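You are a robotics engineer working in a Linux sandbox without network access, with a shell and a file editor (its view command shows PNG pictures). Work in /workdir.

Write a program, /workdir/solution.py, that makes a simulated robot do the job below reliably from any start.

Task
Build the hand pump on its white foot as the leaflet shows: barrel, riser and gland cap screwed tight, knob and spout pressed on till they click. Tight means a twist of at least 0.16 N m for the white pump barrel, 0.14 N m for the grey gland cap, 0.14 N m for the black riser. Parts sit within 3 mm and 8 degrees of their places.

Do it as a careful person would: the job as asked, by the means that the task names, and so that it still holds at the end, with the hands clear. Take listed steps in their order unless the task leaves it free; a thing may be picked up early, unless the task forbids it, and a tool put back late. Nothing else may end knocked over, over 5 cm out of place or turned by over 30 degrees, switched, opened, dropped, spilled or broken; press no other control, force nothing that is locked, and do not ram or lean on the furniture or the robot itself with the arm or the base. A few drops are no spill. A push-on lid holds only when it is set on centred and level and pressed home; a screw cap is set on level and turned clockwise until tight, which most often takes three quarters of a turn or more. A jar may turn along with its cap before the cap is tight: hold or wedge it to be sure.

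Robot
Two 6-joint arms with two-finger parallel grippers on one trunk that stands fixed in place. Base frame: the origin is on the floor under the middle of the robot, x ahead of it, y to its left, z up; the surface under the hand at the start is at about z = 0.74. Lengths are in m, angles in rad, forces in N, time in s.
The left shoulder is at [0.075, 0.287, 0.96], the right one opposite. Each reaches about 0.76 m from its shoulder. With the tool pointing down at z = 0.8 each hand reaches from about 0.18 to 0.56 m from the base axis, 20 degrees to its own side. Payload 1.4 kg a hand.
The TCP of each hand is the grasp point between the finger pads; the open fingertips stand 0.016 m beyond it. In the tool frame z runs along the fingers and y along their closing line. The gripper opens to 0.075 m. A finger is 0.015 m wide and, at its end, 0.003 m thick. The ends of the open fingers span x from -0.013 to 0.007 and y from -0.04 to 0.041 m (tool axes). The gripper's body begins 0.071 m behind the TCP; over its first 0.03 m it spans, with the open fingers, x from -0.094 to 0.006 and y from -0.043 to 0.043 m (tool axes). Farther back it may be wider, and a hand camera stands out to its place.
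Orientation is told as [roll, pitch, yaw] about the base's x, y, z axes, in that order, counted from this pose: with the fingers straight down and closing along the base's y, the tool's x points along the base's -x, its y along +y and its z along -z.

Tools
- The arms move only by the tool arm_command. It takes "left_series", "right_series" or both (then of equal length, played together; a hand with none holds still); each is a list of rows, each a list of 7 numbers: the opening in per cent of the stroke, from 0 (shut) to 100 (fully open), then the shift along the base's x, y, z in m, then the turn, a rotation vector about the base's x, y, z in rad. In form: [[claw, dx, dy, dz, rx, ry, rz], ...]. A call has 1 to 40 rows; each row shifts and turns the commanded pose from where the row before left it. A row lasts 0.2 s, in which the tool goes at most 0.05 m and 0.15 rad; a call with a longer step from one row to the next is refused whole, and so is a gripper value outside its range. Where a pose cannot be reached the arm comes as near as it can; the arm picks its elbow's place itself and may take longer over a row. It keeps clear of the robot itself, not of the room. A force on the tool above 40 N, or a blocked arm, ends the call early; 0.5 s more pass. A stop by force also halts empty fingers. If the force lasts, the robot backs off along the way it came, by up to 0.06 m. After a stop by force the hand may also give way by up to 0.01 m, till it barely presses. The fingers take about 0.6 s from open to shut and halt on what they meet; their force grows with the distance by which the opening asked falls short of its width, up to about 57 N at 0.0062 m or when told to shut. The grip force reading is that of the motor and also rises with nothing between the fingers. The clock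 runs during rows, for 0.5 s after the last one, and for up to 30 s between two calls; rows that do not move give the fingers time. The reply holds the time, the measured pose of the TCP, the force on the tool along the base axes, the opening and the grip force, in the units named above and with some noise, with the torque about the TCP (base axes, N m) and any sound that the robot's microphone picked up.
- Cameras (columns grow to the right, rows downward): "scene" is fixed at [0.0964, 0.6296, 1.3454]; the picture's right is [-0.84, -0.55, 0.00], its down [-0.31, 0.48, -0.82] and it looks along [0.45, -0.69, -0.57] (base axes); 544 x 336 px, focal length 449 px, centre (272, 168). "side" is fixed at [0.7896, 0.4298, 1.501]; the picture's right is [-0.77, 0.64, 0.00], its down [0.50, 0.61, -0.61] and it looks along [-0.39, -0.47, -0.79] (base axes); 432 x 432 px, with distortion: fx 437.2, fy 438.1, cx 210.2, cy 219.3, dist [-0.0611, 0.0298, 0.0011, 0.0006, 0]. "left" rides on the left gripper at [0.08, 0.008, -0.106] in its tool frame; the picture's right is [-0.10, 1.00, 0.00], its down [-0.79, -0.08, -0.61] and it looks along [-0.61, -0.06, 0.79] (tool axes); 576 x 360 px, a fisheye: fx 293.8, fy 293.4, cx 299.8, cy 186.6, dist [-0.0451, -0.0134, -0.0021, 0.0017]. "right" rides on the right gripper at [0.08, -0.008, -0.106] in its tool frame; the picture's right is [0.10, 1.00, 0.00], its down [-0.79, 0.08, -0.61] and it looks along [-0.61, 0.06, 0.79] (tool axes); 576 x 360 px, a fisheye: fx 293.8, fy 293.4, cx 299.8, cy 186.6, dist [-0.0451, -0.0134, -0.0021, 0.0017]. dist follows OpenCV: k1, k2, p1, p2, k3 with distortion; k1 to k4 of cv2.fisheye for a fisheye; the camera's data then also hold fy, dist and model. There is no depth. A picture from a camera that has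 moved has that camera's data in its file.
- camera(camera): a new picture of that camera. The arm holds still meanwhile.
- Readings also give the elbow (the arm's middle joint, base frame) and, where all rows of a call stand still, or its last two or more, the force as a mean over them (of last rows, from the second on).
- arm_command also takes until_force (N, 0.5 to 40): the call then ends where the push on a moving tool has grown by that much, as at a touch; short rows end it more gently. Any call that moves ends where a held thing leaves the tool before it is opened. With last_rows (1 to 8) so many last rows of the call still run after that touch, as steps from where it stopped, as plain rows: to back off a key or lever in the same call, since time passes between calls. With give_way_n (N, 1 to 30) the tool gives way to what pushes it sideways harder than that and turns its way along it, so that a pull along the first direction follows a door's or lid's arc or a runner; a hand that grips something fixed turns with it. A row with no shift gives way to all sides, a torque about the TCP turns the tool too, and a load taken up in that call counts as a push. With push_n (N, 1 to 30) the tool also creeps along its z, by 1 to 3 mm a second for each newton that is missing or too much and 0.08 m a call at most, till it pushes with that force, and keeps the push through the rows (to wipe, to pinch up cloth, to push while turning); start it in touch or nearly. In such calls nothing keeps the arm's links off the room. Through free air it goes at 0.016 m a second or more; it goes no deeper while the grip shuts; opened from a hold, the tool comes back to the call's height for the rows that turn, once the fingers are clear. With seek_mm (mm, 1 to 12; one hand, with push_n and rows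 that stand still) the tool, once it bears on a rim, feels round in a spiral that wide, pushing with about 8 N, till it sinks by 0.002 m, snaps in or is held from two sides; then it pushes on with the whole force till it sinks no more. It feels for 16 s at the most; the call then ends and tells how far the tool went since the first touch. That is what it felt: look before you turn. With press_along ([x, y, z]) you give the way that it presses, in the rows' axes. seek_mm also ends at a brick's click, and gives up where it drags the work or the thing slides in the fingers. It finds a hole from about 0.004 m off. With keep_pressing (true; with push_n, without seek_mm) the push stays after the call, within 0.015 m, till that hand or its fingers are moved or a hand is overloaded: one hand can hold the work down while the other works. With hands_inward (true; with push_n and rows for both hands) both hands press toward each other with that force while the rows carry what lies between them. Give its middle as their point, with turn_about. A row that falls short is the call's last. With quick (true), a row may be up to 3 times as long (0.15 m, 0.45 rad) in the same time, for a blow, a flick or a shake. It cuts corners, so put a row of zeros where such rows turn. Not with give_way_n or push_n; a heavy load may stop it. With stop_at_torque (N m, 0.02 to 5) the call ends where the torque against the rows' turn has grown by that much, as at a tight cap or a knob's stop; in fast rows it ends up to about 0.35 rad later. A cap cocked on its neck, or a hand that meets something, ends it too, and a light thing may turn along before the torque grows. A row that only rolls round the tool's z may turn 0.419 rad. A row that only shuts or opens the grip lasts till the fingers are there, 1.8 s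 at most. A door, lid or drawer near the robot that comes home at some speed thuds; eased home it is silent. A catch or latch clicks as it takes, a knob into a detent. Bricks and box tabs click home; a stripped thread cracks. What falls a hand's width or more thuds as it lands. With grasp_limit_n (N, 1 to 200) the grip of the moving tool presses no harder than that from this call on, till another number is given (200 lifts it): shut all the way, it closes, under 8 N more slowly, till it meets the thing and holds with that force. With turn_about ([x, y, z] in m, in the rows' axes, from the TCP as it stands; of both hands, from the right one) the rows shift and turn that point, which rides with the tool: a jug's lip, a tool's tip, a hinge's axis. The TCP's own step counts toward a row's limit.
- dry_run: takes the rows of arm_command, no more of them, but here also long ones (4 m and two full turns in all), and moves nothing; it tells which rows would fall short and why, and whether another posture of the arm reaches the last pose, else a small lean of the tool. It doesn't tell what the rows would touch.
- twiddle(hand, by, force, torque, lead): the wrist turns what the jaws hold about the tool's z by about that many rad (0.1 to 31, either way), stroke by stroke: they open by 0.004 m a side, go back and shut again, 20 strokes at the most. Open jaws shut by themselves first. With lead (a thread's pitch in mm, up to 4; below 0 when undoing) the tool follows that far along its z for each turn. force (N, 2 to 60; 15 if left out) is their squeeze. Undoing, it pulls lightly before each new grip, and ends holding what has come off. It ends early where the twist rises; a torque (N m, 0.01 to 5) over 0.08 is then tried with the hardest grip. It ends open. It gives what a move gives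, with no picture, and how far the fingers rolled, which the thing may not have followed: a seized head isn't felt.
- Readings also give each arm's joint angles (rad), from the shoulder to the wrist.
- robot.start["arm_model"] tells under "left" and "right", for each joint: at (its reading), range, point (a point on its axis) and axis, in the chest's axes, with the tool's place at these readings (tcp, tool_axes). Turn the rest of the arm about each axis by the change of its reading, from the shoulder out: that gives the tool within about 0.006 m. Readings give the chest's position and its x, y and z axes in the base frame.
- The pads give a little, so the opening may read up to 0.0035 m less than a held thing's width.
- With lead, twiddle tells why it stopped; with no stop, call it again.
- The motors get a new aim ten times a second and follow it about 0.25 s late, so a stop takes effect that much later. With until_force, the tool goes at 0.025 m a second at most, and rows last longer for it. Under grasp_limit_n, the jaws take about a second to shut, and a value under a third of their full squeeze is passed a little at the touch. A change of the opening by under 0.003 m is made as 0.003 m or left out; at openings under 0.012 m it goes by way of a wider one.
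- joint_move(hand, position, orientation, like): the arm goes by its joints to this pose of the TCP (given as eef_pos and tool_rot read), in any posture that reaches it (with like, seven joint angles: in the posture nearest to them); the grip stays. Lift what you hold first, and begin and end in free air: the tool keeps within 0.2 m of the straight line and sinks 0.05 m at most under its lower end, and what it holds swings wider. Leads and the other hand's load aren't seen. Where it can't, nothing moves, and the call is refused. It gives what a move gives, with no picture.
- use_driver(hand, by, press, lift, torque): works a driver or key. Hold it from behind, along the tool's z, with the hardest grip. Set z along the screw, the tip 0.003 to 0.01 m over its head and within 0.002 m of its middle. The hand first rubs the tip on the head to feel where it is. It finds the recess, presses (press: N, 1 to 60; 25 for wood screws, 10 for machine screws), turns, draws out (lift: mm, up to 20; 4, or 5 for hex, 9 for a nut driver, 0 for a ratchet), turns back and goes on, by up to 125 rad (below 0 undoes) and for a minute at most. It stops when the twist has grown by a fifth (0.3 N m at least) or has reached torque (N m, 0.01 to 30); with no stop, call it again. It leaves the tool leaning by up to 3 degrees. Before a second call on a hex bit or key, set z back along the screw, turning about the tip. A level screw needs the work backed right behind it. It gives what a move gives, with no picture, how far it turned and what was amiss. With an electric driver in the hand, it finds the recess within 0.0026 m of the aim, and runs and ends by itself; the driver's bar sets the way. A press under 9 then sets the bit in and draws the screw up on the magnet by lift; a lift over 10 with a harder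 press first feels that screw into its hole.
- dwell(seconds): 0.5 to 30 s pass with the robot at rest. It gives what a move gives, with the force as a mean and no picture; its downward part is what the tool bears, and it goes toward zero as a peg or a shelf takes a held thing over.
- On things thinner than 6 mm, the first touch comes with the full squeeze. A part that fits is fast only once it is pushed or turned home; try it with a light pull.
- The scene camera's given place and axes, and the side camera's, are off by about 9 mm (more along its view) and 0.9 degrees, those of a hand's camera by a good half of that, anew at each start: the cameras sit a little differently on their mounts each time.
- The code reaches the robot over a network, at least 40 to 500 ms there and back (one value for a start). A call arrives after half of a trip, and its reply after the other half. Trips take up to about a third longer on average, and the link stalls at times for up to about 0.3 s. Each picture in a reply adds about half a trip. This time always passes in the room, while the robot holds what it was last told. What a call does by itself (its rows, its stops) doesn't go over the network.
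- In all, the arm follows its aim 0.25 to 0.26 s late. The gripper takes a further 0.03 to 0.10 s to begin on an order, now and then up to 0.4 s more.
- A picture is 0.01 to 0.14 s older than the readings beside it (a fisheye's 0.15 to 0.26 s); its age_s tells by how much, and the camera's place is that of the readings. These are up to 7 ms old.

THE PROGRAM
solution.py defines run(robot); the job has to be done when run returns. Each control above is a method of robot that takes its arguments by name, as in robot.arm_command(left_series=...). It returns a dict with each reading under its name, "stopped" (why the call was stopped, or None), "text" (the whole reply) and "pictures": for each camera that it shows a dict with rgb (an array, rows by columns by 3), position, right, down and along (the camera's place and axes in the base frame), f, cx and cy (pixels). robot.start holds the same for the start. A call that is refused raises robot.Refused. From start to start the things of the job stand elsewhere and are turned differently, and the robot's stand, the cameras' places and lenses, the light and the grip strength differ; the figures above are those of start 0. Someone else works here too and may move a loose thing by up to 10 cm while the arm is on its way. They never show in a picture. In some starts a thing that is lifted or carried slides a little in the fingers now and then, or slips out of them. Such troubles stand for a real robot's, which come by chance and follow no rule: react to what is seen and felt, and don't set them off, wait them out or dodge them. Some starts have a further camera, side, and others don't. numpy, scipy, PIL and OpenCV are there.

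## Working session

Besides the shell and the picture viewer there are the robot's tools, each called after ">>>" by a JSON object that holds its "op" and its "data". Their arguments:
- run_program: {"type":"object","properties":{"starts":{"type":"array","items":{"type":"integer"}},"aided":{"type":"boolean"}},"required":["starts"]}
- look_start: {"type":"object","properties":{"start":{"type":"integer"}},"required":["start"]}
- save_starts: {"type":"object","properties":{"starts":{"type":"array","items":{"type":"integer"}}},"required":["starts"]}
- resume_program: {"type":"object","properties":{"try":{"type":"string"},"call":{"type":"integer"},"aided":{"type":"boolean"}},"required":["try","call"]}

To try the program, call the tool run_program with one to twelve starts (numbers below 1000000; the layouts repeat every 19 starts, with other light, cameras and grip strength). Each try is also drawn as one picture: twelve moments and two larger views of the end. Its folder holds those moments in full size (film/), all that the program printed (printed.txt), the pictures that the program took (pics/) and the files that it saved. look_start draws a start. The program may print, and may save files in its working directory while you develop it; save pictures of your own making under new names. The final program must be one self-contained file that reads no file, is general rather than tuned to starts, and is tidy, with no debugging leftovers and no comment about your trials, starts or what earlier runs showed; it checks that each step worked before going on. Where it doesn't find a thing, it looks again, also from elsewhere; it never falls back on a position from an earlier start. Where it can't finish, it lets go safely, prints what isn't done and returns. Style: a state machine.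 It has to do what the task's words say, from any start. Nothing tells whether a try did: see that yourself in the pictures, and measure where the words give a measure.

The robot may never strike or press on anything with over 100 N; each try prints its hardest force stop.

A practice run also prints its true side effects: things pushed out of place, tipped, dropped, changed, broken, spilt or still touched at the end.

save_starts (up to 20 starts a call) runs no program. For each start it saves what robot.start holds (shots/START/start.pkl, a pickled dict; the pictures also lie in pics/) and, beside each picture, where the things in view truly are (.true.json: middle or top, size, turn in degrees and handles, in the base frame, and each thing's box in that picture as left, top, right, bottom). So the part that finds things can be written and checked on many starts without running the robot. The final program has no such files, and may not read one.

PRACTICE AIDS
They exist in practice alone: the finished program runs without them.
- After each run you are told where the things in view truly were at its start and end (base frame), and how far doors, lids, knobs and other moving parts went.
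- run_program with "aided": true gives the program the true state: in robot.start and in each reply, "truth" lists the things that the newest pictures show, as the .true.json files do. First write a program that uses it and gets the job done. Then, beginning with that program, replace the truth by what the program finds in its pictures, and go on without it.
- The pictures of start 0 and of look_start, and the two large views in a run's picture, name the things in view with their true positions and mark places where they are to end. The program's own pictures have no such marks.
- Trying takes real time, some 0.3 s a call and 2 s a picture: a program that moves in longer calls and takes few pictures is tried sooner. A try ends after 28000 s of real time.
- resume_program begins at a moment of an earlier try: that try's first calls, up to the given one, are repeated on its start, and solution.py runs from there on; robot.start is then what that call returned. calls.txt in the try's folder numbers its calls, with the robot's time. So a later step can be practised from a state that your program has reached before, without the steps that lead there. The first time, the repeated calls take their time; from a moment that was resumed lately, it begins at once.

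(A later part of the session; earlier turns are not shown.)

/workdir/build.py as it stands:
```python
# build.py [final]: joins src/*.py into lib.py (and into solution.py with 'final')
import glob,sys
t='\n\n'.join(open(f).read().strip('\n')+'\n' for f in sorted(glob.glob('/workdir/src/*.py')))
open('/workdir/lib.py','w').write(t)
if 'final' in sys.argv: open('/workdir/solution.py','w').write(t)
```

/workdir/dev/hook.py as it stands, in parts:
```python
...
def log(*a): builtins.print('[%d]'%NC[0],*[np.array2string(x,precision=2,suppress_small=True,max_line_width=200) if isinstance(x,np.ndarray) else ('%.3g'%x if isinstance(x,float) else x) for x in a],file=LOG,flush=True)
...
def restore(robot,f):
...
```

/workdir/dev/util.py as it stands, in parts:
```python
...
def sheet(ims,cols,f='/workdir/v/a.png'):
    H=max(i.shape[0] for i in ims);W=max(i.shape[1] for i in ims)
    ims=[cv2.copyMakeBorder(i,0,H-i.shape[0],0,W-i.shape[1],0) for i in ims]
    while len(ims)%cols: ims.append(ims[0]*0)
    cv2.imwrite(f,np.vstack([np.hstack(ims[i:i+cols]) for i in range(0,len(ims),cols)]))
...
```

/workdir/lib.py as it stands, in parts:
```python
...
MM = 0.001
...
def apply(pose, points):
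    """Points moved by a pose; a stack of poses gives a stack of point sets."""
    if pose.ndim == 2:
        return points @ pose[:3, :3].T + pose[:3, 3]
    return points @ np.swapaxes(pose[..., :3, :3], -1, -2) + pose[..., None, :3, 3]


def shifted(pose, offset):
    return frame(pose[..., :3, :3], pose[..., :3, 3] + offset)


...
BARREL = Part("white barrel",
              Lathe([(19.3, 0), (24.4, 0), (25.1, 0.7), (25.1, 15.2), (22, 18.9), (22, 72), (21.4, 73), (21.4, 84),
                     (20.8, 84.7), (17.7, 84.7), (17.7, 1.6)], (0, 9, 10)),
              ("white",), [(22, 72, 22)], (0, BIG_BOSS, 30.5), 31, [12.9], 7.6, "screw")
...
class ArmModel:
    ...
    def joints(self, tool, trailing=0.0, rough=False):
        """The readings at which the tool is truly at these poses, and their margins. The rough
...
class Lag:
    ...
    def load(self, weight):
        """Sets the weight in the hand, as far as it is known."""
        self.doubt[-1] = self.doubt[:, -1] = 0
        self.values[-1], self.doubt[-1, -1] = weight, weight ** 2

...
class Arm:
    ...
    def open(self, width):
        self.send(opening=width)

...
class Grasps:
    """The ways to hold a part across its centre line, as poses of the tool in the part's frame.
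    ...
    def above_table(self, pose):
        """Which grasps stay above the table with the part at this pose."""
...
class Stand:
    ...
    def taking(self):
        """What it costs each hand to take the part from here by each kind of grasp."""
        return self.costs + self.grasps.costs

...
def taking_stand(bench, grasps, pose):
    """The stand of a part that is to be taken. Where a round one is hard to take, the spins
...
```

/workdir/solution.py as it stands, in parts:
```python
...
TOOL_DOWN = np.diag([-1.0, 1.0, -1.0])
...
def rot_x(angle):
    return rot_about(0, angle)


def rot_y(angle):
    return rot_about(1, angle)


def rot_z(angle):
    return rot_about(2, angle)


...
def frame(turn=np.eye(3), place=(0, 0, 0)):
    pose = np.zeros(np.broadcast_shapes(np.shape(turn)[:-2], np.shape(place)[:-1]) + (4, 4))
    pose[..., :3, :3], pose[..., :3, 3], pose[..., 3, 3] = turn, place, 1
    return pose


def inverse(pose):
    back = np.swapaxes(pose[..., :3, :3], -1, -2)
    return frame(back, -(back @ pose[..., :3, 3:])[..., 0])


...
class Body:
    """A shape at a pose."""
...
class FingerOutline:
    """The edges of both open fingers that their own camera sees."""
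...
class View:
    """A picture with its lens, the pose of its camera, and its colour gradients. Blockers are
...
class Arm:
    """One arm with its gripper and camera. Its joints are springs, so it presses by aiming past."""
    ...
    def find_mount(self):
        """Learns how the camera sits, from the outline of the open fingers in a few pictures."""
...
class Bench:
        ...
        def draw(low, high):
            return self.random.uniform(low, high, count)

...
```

```bash
cd /workdir && cat src/80_job.py
```

```text
# ---------------------------------------------------------------------------- the job

# Offsets at which to try a hole, along and across the camera's line of sight.
PECKS = MM * np.array([(0, 0), (0, 0), (2, 0), (-2, 0), (4, 0), (-4, 0), (1, 1.5), (-1, -1.5), (1, -1.5), (-1, 1.5),
                       (3, 1.3), (-3, -1.3), (3, -1.3), (-3, 1.3), (6, 0), (-6, 0)])


class Job:
    """The state machine. Each state is a method that returns the next one; a step that fails
    raises Trouble, which leads to the state recover."""
    PATIENCE = 15  # troubles with one part
    CARRY_GRIP, FULL_GRIP = 38, 200  # limits of the grip's force
    HOME_FORCE = 33  # a push that takes any click joint home
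    PART_WEIGHT = 0.25
    TIGHT = 0.26  # the twist to tighten to, in N m, with a margin for the joints' friction
    SLIP_TWIST = 0.55  # the twist at which the fingers are to slip, which spares the thread
    PITCH = 2.5 * MM

    def __init__(self, robot):
        self.robot, self.bench = robot, Bench(robot)
        self.todo, self.made_way = list(PARTS), set()
        # Before the barrel stands, all later parts have a turn, for those that it would shut in have to be moved.
        place = PARTS.index(BARREL)
        self.turns = [(part, []) for part in PARTS[:place] + PARTS[:place:-1] + PARTS[place:]]
        self.part = self.outlook = self.grasps = self.start = self.legs = self.arm = None
        self.taken = self.reach = None  # the reach that took the part; the one that the fingers are in
        self.progress = None  # on its seat the part is "set on", "turned", "fast" or "spinning"
        self.troubles, self.plans = [], 0

    def run(self):
        state = self.survey
        while state:
            try:
                state = state()
            except (Trouble, self.robot.Refused, ValueError) as trouble:
                self.troubles.append(str(trouble))
                state = self.recover if len(self.troubles) < self.PATIENCE + 5 else None
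        if self.todo:
            print(f"Not done: {', '.join(part.name for part in self.todo)}. Last trouble: {self.troubles[-1]}.")

    # ---- finding and taking a part

    def survey(self):
        self.bench.survey()
        return self.next_part

    def next_part(self):
        """A part whose turn comes before the earlier ones are built in is at most moved aside."""
        if not self.turns:
            return self.finish
        self.part, reserved = self.turns.pop(0)
        self.outlook = self.bench.foresee(PARTS[:PARTS.index(self.part)], reserved)
        self.grasps, self.progress, self.troubles, self.plans, self.legs = Grasps(self.part), None, [], 0, []
        return self.locate

    def locate(self):
        """Finds the part where it isn't known. The more went wrong, the more a sighting has to show."""
        if self.part not in self.bench.loose:
            self.progress = None
            if not self.bench.hunt(self.part, Bench.SURE + 0.025 * max(len(self.troubles) - 1, 0)):
                raise Trouble("it wasn't found")
        return self.plan

    def plan(self):
        bench, outlook = self.bench, self.outlook
        self.start = taking_stand(bench, self.grasps, bench.loose[self.part].pose)
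        if outlook.coming and not (outlook.reserved or shut_in(self.start, outlook)):
            return self.next_part
        if not (outlook.coming or self.progress):
            first = [(other, way) for other, way in in_the_way(self.start) if (other, self.part) not in self.made_way]
            if first:
                self.made_way |= {(other, self.part) for other, _ in first}
                self.turns[:0] = [*first, (self.part, [])]
                return self.next_part
        if not self.route(self.start.taking()):
            bench.lose(self.part)
            self.grasps.daring = min(self.grasps.daring + 2 * MM, 6 * MM)
            raise Trouble("no grasp takes it to its place")
        return self.approach

    def approach(self):
        """Goes near the part and makes sure of how it lies, before the fingers go round it."""
        bench, part, leg = self.bench, self.part, self.legs[0]
        view = self.draw_near(self.start.grasp(leg.hand, leg.kind))
        bench.review(view, without=part)
        old, bodies = self.start.pose, bench.bodies(without=part)
        same = measure(part, [view], old, resting(2 * MM, 2 * DEG), bodies, (7, 5, 3, 2, 2))
        moved = align(part, [view], old, bodies)
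        new = moved if moved.merit > same.merit + 0.1 else same
        if new.merit < (0.2 if self.troubles else 0.33):
            bench.lose(part)
            raise Trouble("it is no longer there")
        bench.loose[part], self.start.pose = new, new.pose
        return self.pick if self.start.allows(leg.hand, leg.kind) else self.plan

    def pick(self):
        bench, part, leg = self.bench, self.part, self.legs[0]
        reach = self.reach = self.start.grasp(leg.hand, leg.kind)
        arm, grasp = reach.arm, inverse(self.start.pose) @ reach.tool
        self.go_in(reach, 0.5)
        view = bench.look(arm)
        prior = spread([2 * MM, 2 * MM, MM], [0.7 * DEG, 0.7 * DEG, 2 * DEG])
        fit = fit_pose(part.shape, [view], self.start.pose, prior, (7, 5, 3, 2, 2), bench.bodies(without=part))
        if fit.support * min(1, 0.3 + colour_share(part, view, fit.pose, [])) < 0.25:
            raise Trouble("it moved away")
        pose = arm.correction(view) @ fit.pose
        if not arm.gets_to(pose @ grasp, 5 * MM):
            raise Trouble("the fingers didn't get round it")
        self.close_on(reach, self.FULL_GRIP if self.progress else self.CARRY_GRIP)
        hold = Hold(part, arm, inverse(arm.tool) @ pose, arm.width)
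        hold.centre()
        del bench.loose[part]
        bench.handled.add(part)
        arm.lag.load(self.PART_WEIGHT)
        if self.progress:
            self.draw_off(arm, pose)
        bench.hold, self.taken, self.reach, self.progress = hold, reach, None, None
        arm.straight(shifted(arm.tool, 45 * MM * unit(UP + 0.3 * reach.way)), step=7 * MM)
        self.check_hold()
        return self.carry

    def carry(self):
        """Plans anew for the grasp that the hand has in fact."""
        hold = self.bench.hold
        if not hold.seen:
            self.note("the pictures don't show how it sits in the fingers")
            return self.put_back
        self.grasps.adopt(hold)
        taken = np.full((2, len(self.grasps.costs)), np.inf)
        taken[HANDS.index(hold.arm.hand), 0] = 0
        if not self.route(taken):
            self.note("it can't be put anywhere as it is held")
            return self.put_back
        return self.set_in if self.legs[0].goal.seat else self.set_down

    # ---- putting it in

    def set_down(self):
        """Leaves the part on the table, to be taken anew."""
        bench, hold, stand = self.bench, self.bench.hold, self.legs[0].goal
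        arm, reach = hold.arm, stand.grasp(hold.arm.hand, 0)
        pose = reach.tool @ hold.pose
        view = self.hover(shifted(pose, 30 * MM * UP))
        if view is None:
            return self.carry
        tool = arm.correction(view) @ pose @ inverse(hold.pose)
        if not arm.gets_to(shifted(tool, 6 * MM * UP), 7 * MM, step=3 * MM):
            bench.ground.inside[norm(bench.ground.cells - pose[:3, 3]) < hold.part.shape.height] = False
            raise Trouble("something is in the way on the table")
        arm.straight(shifted(tool, -3 * MM * UP), step=2 * MM, free=False)
        arm.straight(arm.tool, free=False)
        bench.loose[hold.part] = Sighting(stand.rest.pose @ inverse(stand.pose) @ pose, resting(2 * MM, 3 * DEG))
        self.let_go(reach)
        return self.next_part if self.outlook.coming else self.plan

    def put_back(self):
        """Lowers the part where it was taken, however it sits in the fingers now."""
        bench, hold, reach = self.bench, self.bench.hold, self.taken
        lowest = apply(reach.tool @ hold.pose, hold.part.skin)[:, 2].min()
        tool = shifted(reach.tool, max(0, TABLE_Z - lowest) * UP)
        bench.travel(hold.arm, hold.arm.model.joints(shifted(tool, 40 * MM * UP))[0])
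        hold.arm.straight(tool, free=False)
        bench.traces[hold.part] = tool[:3, 3]
        self.let_go(reach)
        return self.recover

    def set_in(self):
        """Lines the part up over its seat and lowers it. Where it bears on a rim, it is lifted and
        tried again a little to the side."""
        bench, hold, part = self.bench, self.bench.hold, self.part
        arm, reach = hold.arm, self.legs[0].goal.grasp(hold.arm.hand, 0)
        seat = frame((reach.tool @ hold.pose)[:3, :3], apply(bench.foot, part.seat))
        wary = bool(self.troubles) or not part.round
        view = self.hover(shifted(seat, (part.entry + 18 * MM) * UP), from_aside=wary)
        if view is None:
            return self.carry
        lowest, correction, arm.clicked = bench.lowest_hold(seat, reach.opening), arm.correction(view), False
        tool = correction @ seat @ inverse(hold.pose)
        sight = unit((seat[:3, 3] - view.eye) * [1, 1, 0])

        def offset():
            return (arm.tool @ hold.pose - tool @ hold.pose)[:3, 3]

        def passes(rim, aside):
            above = arm.settle(shifted(tool, aside + (rim + 5 * MM) * UP), -UP, hold.pose[:3, 3])
            arm.straight(shifted(above, -11 * MM * UP), start=above, free=False)
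            if offset()[2] > rim - 3 * MM:
                arm.push([shifted(above, (offset()[2] - rim - 5 * MM) * UP)] * 3, seat[:3, 3], 4)
            self.feel_hold()
            return offset()[2] < rim - 3 * MM and (rim > part.rims[-1] or goes_home(rim))

        def goes_home(rim):
            arm.straight(shifted(tool, offset() * [1, 1, 0] + lowest * UP), free=False)
            if part.joint != "loose" or offset()[2] > lowest + 2.8 * MM:
                arm.push([arm.tool] * 3, seat[:3, 3], 4)
            if offset()[2] <= lowest + 2.8 * MM:
                return True
            if offset()[2] < rim - 5.5 * MM or part.joint == "loose":
                raise Trouble("it doesn't go all the way in")
            arm.straight(shifted(arm.tool, 7 * MM * UP), free=False)
            return False

        pecks = PECKS[:None if wary else 8] @ [sight, np.cross(UP, sight)]
        for rim, host in zip(part.rims, HOSTS[part]):
            middle = bench.sight_opening(view, host)
            if not any(passes(rim, middle + peck) for peck in pecks):
                raise Trouble("it doesn't go in")
        bench.built[part], self.reach = shifted(seat, offset()[2] * UP), reach
        self.progress = "fast" if arm.clicked and part.joint == "click" else "set on"
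        if part.joint == "click" and part.round:
            return self.press
        self.let_go(reach)
        return self.verify

    def press(self):
        """Presses the part on, harder and harder till it clicks."""
        seat = self.bench.seat(self.part)
        reach = self.reach or self.reach_seated(seat, -DEG, self.part.perch)[0]
        arm, reach.arm.clicked = reach.arm, False
        self.close_on(reach, self.FULL_GRIP)
        tool = arm.tool
        for force in range(10, 46, 5):
            arm.push([tool] * 2, seat[:3, 3], force)
            if arm.clicked or self.progress == "fast" or arm.reply[f"{arm.hand}_force"][2] > self.HOME_FORCE:
                self.progress = "fast"
                break
        self.bench.built[self.part] = seat
        self.let_go(reach)
        return self.verify

    def screw(self):
        """Turns the part in strokes till the twist has grown by enough over that of a free stroke."""
        bench, part = self.bench, self.part
        seat = bench.seat(part)
        height = np.clip(bench.built[part][2, 3] - seat[2, 3], 0, part.perch)
        reach, turns = self.reach_seated(seat, -105 * DEG, height)
        arm, centre = reach.arm, seat[:3, 3]
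        free = [list(self.stroke(reach, turns, centre, 0))]
        tight, self.progress = False, "turned"
        while not tight and len(free) * -turns[-1] < 2 * np.pi * (part.perch / self.PITCH + 2):
            arm.glide(reach.turned(centre, np.linspace(turns[-1], 0, 3 * len(turns))))
            self.close_on(reach, self.SLIP_TWIST / (0.62 * reach.width))
            twists = []
            for twist, usual in zip(self.stroke(reach, turns, centre, 4), np.median(free, axis=0)):
                twists.append(twist)
                tight = twist - usual > self.TIGHT
                if tight:
                    break
            free.append(twists)
            arm.straight(arm.tool, free=False)
            arm.open(reach.opening)
            sunk = min(height, self.PITCH * -turns[-1] / (2 * np.pi))
            height, reach.tool = height - sunk, shifted(reach.tool, -sunk * UP)
        arm.glide(reach.turned(centre, np.linspace(turns[len(twists)], 0, 3 * len(turns))))
        bench.built[part], self.progress = seat, "fast" if tight else "spinning"
        self.let_go(reach)
        return self.verify

    def swivel(self):
        """Turns the spout toward its heading, which can only be done before it has clicked."""
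        bench, pose = self.bench, self.bench.built[self.part]
        reach, turns = self.reach_seated(pose, difference(bench.seat(self.part), pose)[5])
        self.close_on(reach, self.CARRY_GRIP)
        self.progress = "turned"
        for _ in self.stroke(reach, turns, pose[:3, 3], 0):
            pass
        turn = difference(reach.arm.tool, reach.tool)[5]
        bench.built[self.part], reach.way = pose @ frame(rot_z(turn)), rot_z(turn) @ reach.way
        self.let_go(reach)
        return self.verify

    def verify(self):
        """Looks how the part sits, from more sides where in doubt, and goes on by what it lacks.
        One that leans, or has dropped past its thread, is taken off and set in anew."""
        bench, part, fast = self.bench, self.part, self.progress == "fast"
        seat, views = bench.seat(part), [bench.look(self.arm)]
        lowest = part.perch * (self.progress == "set on") - 4.5 * MM
        for steepness in (0.6, 0.8, 0.4, None):
            sighting = bench.sight_built(part, views)
            height, turn = difference(sighting.pose, seat)[[2, 5]]
            seen, lean = sighting.merit > 0.33, angle_between(sighting.pose[:3, 2], UP)
            level = seen and lean < 5 * DEG and lowest < height < part.perch + 2.5 * MM
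            home = level and height < 2.5 * MM
            if not steepness or (home if fast else level) and len(views) > 1:
                break
            views += bench.look_at(apply(seat, UP * part.shape.height), steepness=steepness, unlike=views)
        bench.built[part] = sighting.pose
        aside = not part.round and abs(turn) > (6.5 if fast else 4) * DEG
        if home and not aside and (fast or part.joint == "loose"):
            bench.built[part] = seat
            self.todo.pop(0)
            return self.next_part
        if not level or self.progress != "set on":
            self.note("it isn't home")
        if part.joint == "screw" and (fast or level and self.progress != "spinning"):
            return self.screw
        if part.joint == "click" and level and not (aside and fast):
            return self.swivel if aside else self.press
        bench.lose(part)
        if seen:
            bench.loose[part] = sighting
        return self.locate

    # ---- trouble and the end

    def note(self, trouble):
        self.troubles.append(trouble)
        if len(self.troubles) > self.PATIENCE:
            raise Trouble(trouble)

    def recover(self):
        """Gets the hand clear, and goes back to the first step that is in doubt. When patience is
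        at an end, the part is laid down and the work ends."""
        bench, arm, reach = self.bench, self.arm, self.reach
        patient = self.part and len(self.troubles) <= self.PATIENCE
        if self.legs:
            self.grasps.shun(self.legs[0].kind)
        if reach:
            self.let_go(reach)
        elif bench.hold:
            arm.follow([arm.q], free=False, hold=4)
            if arm.width > 0.5 * bench.hold.width:
                arm.straight(shifted(arm.tool, 25 * MM * UP), step=6 * MM)
                self.check_hold()
                return self.carry if patient and len(self.troubles) % 3 else self.put_back
            bench.traces[self.part], bench.hold = arm.tool[:3, 3], None
            arm.lag.load(0)
            arm.open(self.taken.opening)
            seat = bench.seat(self.part)
            if norm((arm.tool - seat)[:2, 3]) < 40 * MM and not self.outlook.coming:
                bench.built[self.part], self.progress = seat, "set on"
        if self.part and self.outlook.coming and len(self.troubles) > 2:
            return self.next_part
        if not patient:
            return self.finish
        return self.verify if self.part in bench.built else self.locate

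    def finish(self):
        for arm in self.bench.arms.values():
            self.bench.park(arm)

    # ---- moves that the states share

    def route(self, taken):
        """Plans the legs, given what each grasp costs to begin with. Returns whether there are any."""
        self.plans += 1
        if self.plans > 4 * self.PATIENCE:
            raise Trouble("it doesn't get any nearer to its place")
        self.legs = plan_route(self.outlook, self.grasps, taken)[0]
        return bool(self.legs)

    def draw_near(self, reach):
        """Takes the hand to the outer end of a reach. Returns the picture from there."""
        bench, outside = self.bench, reach.outside()
        arm = self.arm = bench.turn_to(reach.arm.hand)
        q = arm.model.joints(outside)[0]
        wide = bench.room(arm, outside[None], q[None], Arm.STROKE, bench.bodies())[0] > 8 * MM
        arm.opening = Arm.STROKE if wide else reach.opening
        bench.travel(arm, q)
        return bench.look(arm)

    def go_in(self, reach, share):
        """Lines the open fingers up outside, and takes them in till this share of the way is left."""
        arm = reach.arm
        arm.open(reach.opening)
        if norm(np.cross(arm.tool[:3, 3] - reach.tool[:3, 3], reach.way)) > 2 * MM:
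            arm.settle(reach.outside(), -reach.way, tolerance=2 * MM)
        if not arm.gets_to(reach.outside(share), 7 * MM, step=5 * MM):
            raise Trouble("the fingers met something")

    def close_on(self, reach, force):
        reach.arm.grip(force)
        if not -5 * MM < reach.arm.width - reach.width < 8 * MM:
            raise Trouble("the fingers missed it")

    def draw_off(self, arm, pose):
        """Draws the part straight up off its seat. If it holds, it is still built in."""
        clear = shifted(arm.tool, self.part.entry * UP)
        for force in (0, 15, 30):
            arm.push([arm.tool] * 3, pose[:3, 3], -force)
            if arm.straight(clear, free=False) < 6 * MM:
                return
        self.bench.built[self.part], self.progress = pose, "turned"
        raise Trouble("it doesn't come off")

    def let_go(self, reach):
        arm = reach.arm
        arm.straight(arm.tool, free=False)
        arm.open(reach.opening)
        arm.lag.load(0)
        self.bench.hold, self.reach = None, reach
        arm.straight(shifted(arm.tool, STANDOFF * reach.way), step=6 * MM)
        self.reach = None

    def feel_hold(self):
        hold = self.bench.hold
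        if hold.arm.width < 0.5 * hold.width:
            raise Trouble("it slipped out")

    def check_hold(self, from_aside=False):
        """Looks whether the part is still in the fingers, and how it sits there. The hand's own
        camera tells little about depth, or about a part that has swung round; the other hand can
        make up for that."""
        bench, hold = self.bench, self.bench.hold
        self.feel_hold()
        views = [bench.look(hold.arm)]
        fit = None if from_aside else bench.sight_hold(views)
        if from_aside or hold.doubts(fit):
            views += bench.look_at(hold.body().pose[:3, 3], (0.17, 0.32), 0.45, views)
            bench.turn_to(hold.arm.hand)
            fit = bench.sight_hold(views)
        hold.seen = fit.support > 0.35
        if hold.seen:
            hold.pose = fit.pose
        return views[0]

    def hover(self, pose, from_aside=False):
        """Carries the part to this pose. Returns the picture from there, or None if the part sits
        so differently in the fingers that the plan has to be made anew."""
        hold = self.bench.hold
        before = hold.pose
        self.bench.travel(hold.arm, hold.arm.model.joints(pose @ inverse(before))[0])
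        view = self.check_hold(from_aside)
        return view if hold.seen and hold.slide_to(before) < 1 else None

    def reach_seated(self, pose, angle, height=0.0):
        """Puts open fingers round the part on its seat, so that they can turn it through the angle
        or some of it. Returns that reach and the turns that it allows."""
        reach, turns = plan_stroke(self.bench, self.grasps, pose, angle)
        reach.tool = shifted(reach.tool, height * UP)
        view = self.draw_near(reach)
        self.reach = reach
        reach.tool = reach.arm.correction(view) @ reach.tool
        self.go_in(reach, 0)
        return reach, turns

    def stroke(self, reach, turns, centre, force):
        """Turns the hand about the vertical through the centre, and yields the twist after each step."""
        for start, end in zip(turns, turns[1:]):
            if not reach.arm.push(reach.turned(centre, np.linspace(start, end, 5)[1:]), centre, force):
                raise Trouble("the hand was stopped in a stroke")
            yield reach.arm.twist_about(centre)


def run(robot):
    Job(robot).run()
```

```bash
cd /workdir/dev && cat > f1.py <<'E'
import os;os.chdir('/tmp')
from hook import *
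class R: Refused=Exception
j=restore(R(),'/workdir/runs/058_start232/3f.ck');b=j.bench
foot,REC,built=pickle.load(open('/workdir/runs/058_start232/log.pkl','rb'))
old=b.loose[BARREL].pose
pose=[d['things']['white pump barrel'] for d in REC if 'white pump barrel' in d['things']][-1]
print(old,pose,b.foot, sep='\n')
# the last sighting was lost, so shift the old one
tgt=np.array([776.8,225.7,763.5])*MM
pose=shifted(old,tgt-apply(old,BARREL.shape.middle));print(apply(old,BARREL.shape.middle))
b.loose[BARREL].pose=pose
g=Grasps(BARREL);arm=b.arms['left']
for dx in (0,.01,.02,.03,.04,.05,.06,.08,.1):
    p=shifted(pose,[-dx,0,0])
    al=g.above_table(p);tools=p@g.tools[al];q,m=arm.model.joints(tools,rough=True)
    st=taking_stand(b,g,p)
    i=m.argmax()
    print(dx,'allowed',al.sum(),'best margin %.3f'%m.max(),'n>0.06',(m>.06).sum(),'n>0',(m>0).sum(),'toolz',tools[i,:3,2],q[i],'taking',st.taking().min())
p=pose;tools=(p@g.tools).reshape(-1,4,4);q,m=arm.model.joints(tools,rough=True);print('any',m.max(),(m>.06).sum())
E
timeout 200 python f1.py; sed -n 1,31p ../src/40_arm.py; sed -n 50,110p ../src/70_bench.py
```

```text
# ---------------------------------------------------------------------------- the arms' build

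JOINT_LOW = np.array([-2.583, -1.536, 0.035, -1.536, 0.035, -2.059])
JOINT_HIGH = np.array([3.019, 2.059, 3.054, 1.536, 3.107, 2.059])
UPPER_ARM, FOREARM, WRIST_LINK = 0.264, np.hypot(0.245, 0.06), 0.074
FOREARM_CRANK = np.arctan2(0.06, 0.245)
WRIST_TO_TCP = np.array([0.044, 0.0, 0.1663])
WRIST_TO_TOOL = rot_y(np.pi / 2)
STIFFNESS = np.array([80, 80, 80, 10, 10, 10])


def arm_base(hand):
    return np.array([0.06, 0.3 * SIDE[hand], 0.96])


def arm_chain(hand, q):
    """For joint angles q: the tool's pose, and a point and the axis of each joint."""
    side = SIDE[hand]
    swing = rot_z(-side * q[..., 0])
    out, across = swing[..., 0], swing[..., 1]
    pitches = q[..., 1], q[..., 1] + q[..., 2] - FOREARM_CRANK, q[..., 1] + q[..., 2] + q[..., 3]
    points = [arm_base(hand) + 0 * out, arm_base(hand) + 0.02 * out]
    for length, pitch in zip((UPPER_ARM, FOREARM, WRIST_LINK), pitches):
        points.append(points[-1] + length * (np.sin(pitch)[..., None] * out + np.cos(pitch)[..., None] * UP))
    wrist = swing @ rot_y(pitches[2] - np.pi / 2) @ rot_z(side * (q[..., 4] - np.pi / 2))
    turn = wrist @ rot_x(-side * q[..., 5]) @ WRIST_TO_TOOL
    axes = [0 * out - side * UP, across, across, across, side * wrist[..., 2], -side * wrist[..., 0]]
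    return (frame(turn, points[-1] + turn @ WRIST_TO_TCP),
            np.stack(points + points[-1:], axis=-2), np.stack(axes, axis=-2))


    """What is known of the work place, and the ways to look at it and to move through it."""
    SURE, LIKELY = 0.5, 0.44  # merits of a sighting
    PACE, CARRYING_PACE = 0.13, np.repeat([0.03, 0.06], 3)  # joint angles in a row; a part that slips shouldn't fly
    # High poses from which a hand looks for the foot: x, y to its own side, heading and tilt in degrees.
    LOOKOUTS = ([(0.42, 0.28, 0, 15), (0.42, 0.08, -15, 20), (0.44, 0.14, -45, 25)],
                [(0.44, 0.3, 20, 25), (0.33, 0.12, -15, 10), (0.4, 0.0, -35, 25)])
    SWEEP = [(x, y, 0) for x in (-0.11, 0.12) for y in (0, 0.16, -0.16, 0.32, -0.32)]

    def __init__(self, robot):
        self.arms = {hand: Arm(robot, hand) for hand in HANDS}
        self.arms["left"].other, self.arms["right"].other = self.arms["right"], self.arms["left"]
        self.palettes = {hand: Palette() for hand in HANDS}
        self.random = np.random.default_rng(1)
        self.foot = self.ground = self.hold = None
        self.loose, self.built, self.traces, self.handled = {}, {}, {}, set()
        self.surveyed, self.charted, self.coming, self.reserved = [], [], [], []

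    def bodies(self, without=None):
        """The foot and the parts on it and on the table."""
        poses = {**{part: sighting.pose for part, sighting in self.loose.items()}, **self.built}
        parts = [Body(part.shape, pose) for part, pose in poses.items() if part is not without]
        return [Body(FOOT, self.foot), *parts, *self.coming]

    def seat(self, part, turn=0.0):
        return self.foot @ frame(rot_z(np.pi + turn), part.seat)

    def foresee(self, parts, reserved):
        """The same work place, but as if these parts also stood on their seats, and with some
        bodies near which nothing is to be laid down."""
        later = copy(self)
        later.reserved = reserved
        later.coming = [Body(part.shape, self.seat(part)) for part in parts if part not in self.built]
        return later

    def lose(self, part):
        """A part isn't where it was."""
        pose = self.built.pop(part) if part in self.built else self.loose.pop(part).pose
        self.traces[part] = apply(pose, part.shape.middle)

    # ---- room to move

    def distance(self, points, bodies):
        """How far points are from the bodies and all else but the table, as far as that matters.
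        Till the table is mapped, all that is low or near the leaflet counts as taken."""
        if self.ground.field is None:
            beyond_foot = apply(inverse(self.foot), points)[..., 0]
            nearest = np.minimum(points[..., 2] - TABLE_Z - 0.09, 0.4 * (0.17 - beyond_foot))
        else:
            nearest = self.ground.distance(points) - 2 * MM
        nearest = np.minimum(nearest, 40 * MM + LINK_GIRTH)
        for body in bodies:
            near = norm(points - body.middle) < body.shape.bound + 50 * MM
            nearest[near] = np.minimum(nearest[near], body.distance(points[near]))
        return nearest

    def room(self, arm, tools, q, widths, bodies):
        """For poses of an arm: how far it stays from everything but the table, and from the table."""
        points, links = gripper_points(tools, widths), arm.links(q)
        room = np.min([(self.distance(points, bodies) - SKIN_GIRTH).min(axis=-1), trunk_room(arm.hand, q),
                       self.distance(links, bodies).min(axis=-1) - 0.6 * LINK_GIRTH], axis=0)
        for body in bodies:Traceback (most recent call last):
  File "/workdir/dev/f1.py", line 7, in <module>
    pose=[d['things']['white pump barrel'] for d in REC if 'white pump barrel' in d['things']][-1]
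         ~~~~~~~~~~~~~~~~~~~~~~~~~~~~~~~~~~~~~~~~~~~~~~~~~~~~~~~~~~~~~~~~~~~~~~~~~~~~~~~~~~~~~^^^^
IndexError: list index out of range
```

```bash
cd /workdir/dev && sed -i "/^pose=\[d\['things'\]/d; s/print(old,pose,b.foot/print(old,b.foot/" f1.py && timeout 200 python f1.py; sed -n 110,166p ../src/70_bench.py; grep -n "^BARREL" -A6 ../src/27_parts.py; sed -n 1,50p ../src/70_bench.py
```

```text
[[ 0.046  -0.1316 -0.9902  0.7651]
 [-0.0061 -0.9913  0.1314  0.2228]
 [-0.9989  0.     -0.0464  0.7655]
 [ 0.      0.      0.      1.    ]]
[[ 0.9998  0.0177  0.      0.562 ]
 [-0.0177  0.9998  0.     -0.0198]
 [ 0.      0.      1.      0.74  ]
 [ 0.      0.      0.      1.    ]]
[0.7231 0.2284 0.7636]
0 allowed 859 best margin -0.141 n>0.06 0 n>0 0 toolz [ 0.7881 -0.1046 -0.6066] [ 0.094   1.6011  0.2369  0.4062  1.553  -0.0313] taking inf
0.01 allowed 859 best margin -0.024 n>0.06 0 n>0 0 toolz [ 0.7881 -0.1046 -0.6066] [ 0.0959  1.6016  0.2369  0.4058  1.5545 -0.0302] taking inf
0.02 allowed 859 best margin 0.050 n>0.06 0 n>0 6 toolz [ 0.7881 -0.1046 -0.6066] [ 0.0978  1.4478  0.5525  0.2438  1.556  -0.029 ] taking inf
0.03 allowed 859 best margin 0.162 n>0.06 10 n>0 14 toolz [ 0.7881 -0.1046 -0.6066] [ 0.0998  1.356   0.7416  0.1466  1.5576 -0.0278] taking 2.6607520834450136
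0.04 allowed 859 best margin 0.272 n>0.06 19 n>0 25 toolz [ 0.7881 -0.1046 -0.6066] [ 0.1018  1.2901  0.8778  0.0762  1.5592 -0.0266] taking 0.3975742536844178
0.05 allowed 859 best margin 0.380 n>0.06 30 n>0 36 toolz [ 0.7881 -0.1046 -0.6066] [ 0.1039  1.2357  0.9905  0.0179  1.5609 -0.0253] taking 0.20191933000415505
0.06 allowed 859 best margin 0.486 n>0.06 47 n>0 59 toolz [ 0.7881 -0.1046 -0.6066] [ 0.1061  1.1884  1.0889 -0.0332  1.5626 -0.0239] taking 0.08847552793261221
0.08 allowed 859 best margin 0.691 n>0.06 71 n>0 78 toolz [ 0.7881 -0.1046 -0.6066] [ 0.1108  1.1068  1.2592 -0.1219  1.5663 -0.0211] taking 0.03220496903901775
0.1 allowed 859 best margin 0.888 n>0.06 98 n>0 103 toolz [ 0.7881 -0.1046 -0.6066] [ 0.1158  1.0366  1.4067 -0.1993  1.5703 -0.018 ] taking 0.032189050344948435
any 0.43183682553830266 341
        for body in bodies:
            if body.shape is PLUNGER.shape:  # its rod is so thin that it would pass between the gripper's points
                rod = apply(inverse(tools) @ body.pose, ROD)
                room = np.minimum(room, gripper_distance(rod, widths).min(axis=-1) - ROD_RADIUS)
        return room, (points[..., 2] - TABLE_Z - SKIN_GIRTH / 2).min(axis=-1)

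    def apart(self, arm, tools, q):
        """For poses of an arm: how far it stays from the other one."""
        palm = np.array([(0, 0, -0.02), (-0.05, 0, -0.07), (0, 0, -0.08), (0.08, 0, -0.115)])
        mine = np.concatenate([apply(tools, palm), arm.links(q)], axis=-2)
        others = np.vstack([apply(arm.other.tool, palm), arm.other.links(arm.other.q)])
        return norm(mine[..., None, :] - others).min(axis=(-1, -2)) - 0.125

    def path_room(self, arm, q):
        """How far the arm and what it holds stay from all things, along joint angles q."""
        tools, bodies = arm.model.tool(q), self.bodies()
        rooms = [*self.room(arm, tools, q, max(arm.width, arm.opening), bodies), self.apart(arm, tools, q) + 20 * MM]
        if self.hold and self.hold.arm is arm:
            load = apply(tools @ self.hold.pose, self.hold.part.skin[::7])
            rooms += [self.distance(load, bodies).min(axis=-1), load[..., 2].min(axis=-1) - TABLE_Z]
        elif self.hold:
            rooms.append(self.hold.body().distance(gripper_points(tools, arm.width)).min(axis=-1) - 15 * MM)
        return np.min(rooms, axis=0)

    def travel(self, arm, goal):
        """Takes an arm to these joint angles, by the least detour that leaves it room."""
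        options = []
        ways = [np.array([arm.q, first, last, goal]) for first, last in product(arm.detours(arm.q), arm.detours(goal))]
        for corners in sorted(ways, key=lambda way: abs(way[[1, 2]] - way[[0, 3]]).max(axis=1).sum()):
            path = np.vstack([corners[0], *subdivided(corners, 0.025), corners[-1]])
            room = np.minimum(self.path_room(arm, path), 30 * MM)
            wanted = np.min([room[end] - 4 * MM + 0.12 * abs(path - path[end]).max(axis=1) for end in (0, -1)], axis=0)
            if (room > np.minimum(wanted - 14 * MM, 8 * MM)).all():
                options.append(((np.minimum(wanted, 28 * MM) - room).max(), len(options), corners))
                if options[-1][0] <= 0.1 * MM * len(options):
                    break
        if not options:
            raise Trouble("no free way for the arm")
        pace = self.CARRYING_PACE if self.hold and self.hold.arm is arm else self.PACE
        if not arm.run(subdivided(min(options)[2], pace) or [goal]):
            raise Trouble("the arm was stopped on its way")

    def park(self, arm):
        goal = arm.parking()
        if abs(goal - arm.q).max() > 0.15:
            if self.ground:
                self.travel(arm, goal)
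            else:
                arm.run([goal])

    def turn_to(self, hand):
        """Gives the table over to one arm."""
        self.park(self.arms[hand].other)
        return self.arms[hand]

    # ---- looking

49:BARREL = Part("white barrel",
50-              Lathe([(19.3, 0), (24.4, 0), (25.1, 0.7), (25.1, 15.2), (22, 18.9), (22, 72), (21.4, 73), (21.4, 84),
51-                     (20.8, 84.7), (17.7, 84.7), (17.7, 1.6)], (0, 9, 10)),
52-              ("white",), [(22, 72, 22)], (0, BIG_BOSS, 30.5), 31, [12.9], 7.6, "screw")
53-RISER = Part("black riser",
54-             Lathe([(13, 0), (15.9, 0), (16.9, 1), (16.9, 27.2), (13, 34.5), (13, 51.3), (12.2, 52.1), (7, 52.1),
55-                    (7, 30), (13, 26)], (7,)),
# ---------------------------------------------------------------------------- the work place

@dataclass
class Hold:
    """A part in a hand, with its pose in the tool's frame, and whether the last look bore that out."""
    part: Part
    arm: Arm
    pose: np.ndarray
    width: float
    seen: bool = True

    def body(self):
        return Body(self.part.shape, self.arm.tool @ self.pose)

    def core(self):
        """Where the part's centre line passes between the pads, and its direction there."""
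        point, direction = self.part.shape.core(apply(inverse(self.pose), UP * 6 * MM))
        return apply(self.pose, point), self.pose[:3, :3] @ direction

    def centre(self):
        """Moves the part into the plane midway between the fingers, as their shutting does."""
        pivot, axis = self.core()
        self.pose = shifted(turned_about(self.pose, pivot, rot_between(axis, axis * [1, 0, 1])), pivot * [0, -1, 0])

    def slide_to(self, pose):
        """How far the part is from another pose, as a multiple of what a plan puts up with."""
        slide = difference(self.pose, pose)
        return max(norm(slide[:3]) / (3.5 * MM), norm(slide[3:]) / (4 * DEG))

    def doubts(self, fit):
        return fit.support < 0.47 or self.slide_to(fit.pose) > 1.8

    def guesses(self, views, bodies):
        """Of all the poses to which the part may have slid and swung between the pads, those that
        match the views best."""
        shape, pivot, found = self.part.shape, self.core()[0], []
        pads = np.vstack([apply(pose, FINGER[0].surface(4 * MM)) for pose in finger_poses(self.width)])
        shifts = np.mgrid[-8:9:1.6, 0:1, -8:9:1.6].reshape(3, -1).T * MM
        for turn, x, z in product(np.arange(-120, 121, 15) * DEG, *[np.arange(-48, 49, 16) * MM] * 2):
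            body = Body(shape, shifted(turned_about(self.pose, pivot, rot_y(turn)), (x, 0, z)))
            if abs(body.distance(pads).min()) < 4 * MM:
                others = np.vstack([shifted(turned_about(body.pose, body.middle, rot_y(fine)), shifts)
                                    for fine in np.arange(-6, 7, 3) * DEG])
                scores = outline_scores(shape, views, body.pose, others, bodies)
                found.append((scores.max(), others[scores.argmax()]))
        return [pose for _, pose in sorted(found, key=lambda guess: -guess[0])[:10]]


class Bench:
    """What is known of the work place, and the ways to look at it and to move through it."""
```

```bash
cd /workdir/dev && cat > m5.py <<'E'
from m2 import *
class Fake:
    def __init__(s,V,g): s.V=list(V);s.reading=frame();s.width=.0751;s.model=type('M',(),{})()
    def run(s,p): pass
    def picture(s): return s.V.pop()
h='right';s=pickle.load(open('/workdir/shots/228/start.pkl','rb'));roll,pitch,yaw=s[h+'_tool_rot']
g=inverse(frame(rot_z(yaw)@rot_y(pitch)@rot_x(roll)@TOOL_DOWN,s[h+'_eef_pos']))@View(s['pictures'][h]).pose
fs=sorted(glob.glob('/workdir/runs/058_start228/pics/*_right.png'))
V=[load(f,h) for f in fs[3:6]]
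for v in V:v.pose=g
f=Fake(V,g);Arm.find_mount(f,[0,0,0]);print(f.model.mount[:3,3]*1e3, g[:3,:3].T@(f.model.mount-g)[:3,3]*1e3)
for v in V:v.pose=f.model.mount
sheet([draw(v,[Body(FingerOutline(.0751),frame())],1.0) for v in V[:2]],2)
E
timeout 100 python m5.py; cd /workdir && python build.py final && cp solution.py final_v5.py && awk 'length>120' solution.py | wc -l; wc -l solution.py; python -m pyflakes solution.py 2>&1 | head
```

```text
[ 70.8863  -0.3876 -95.5592] [ 7.778   1.3408 13.2061]
0
2713 solution.py
python3.13: No module named pyflakes
```

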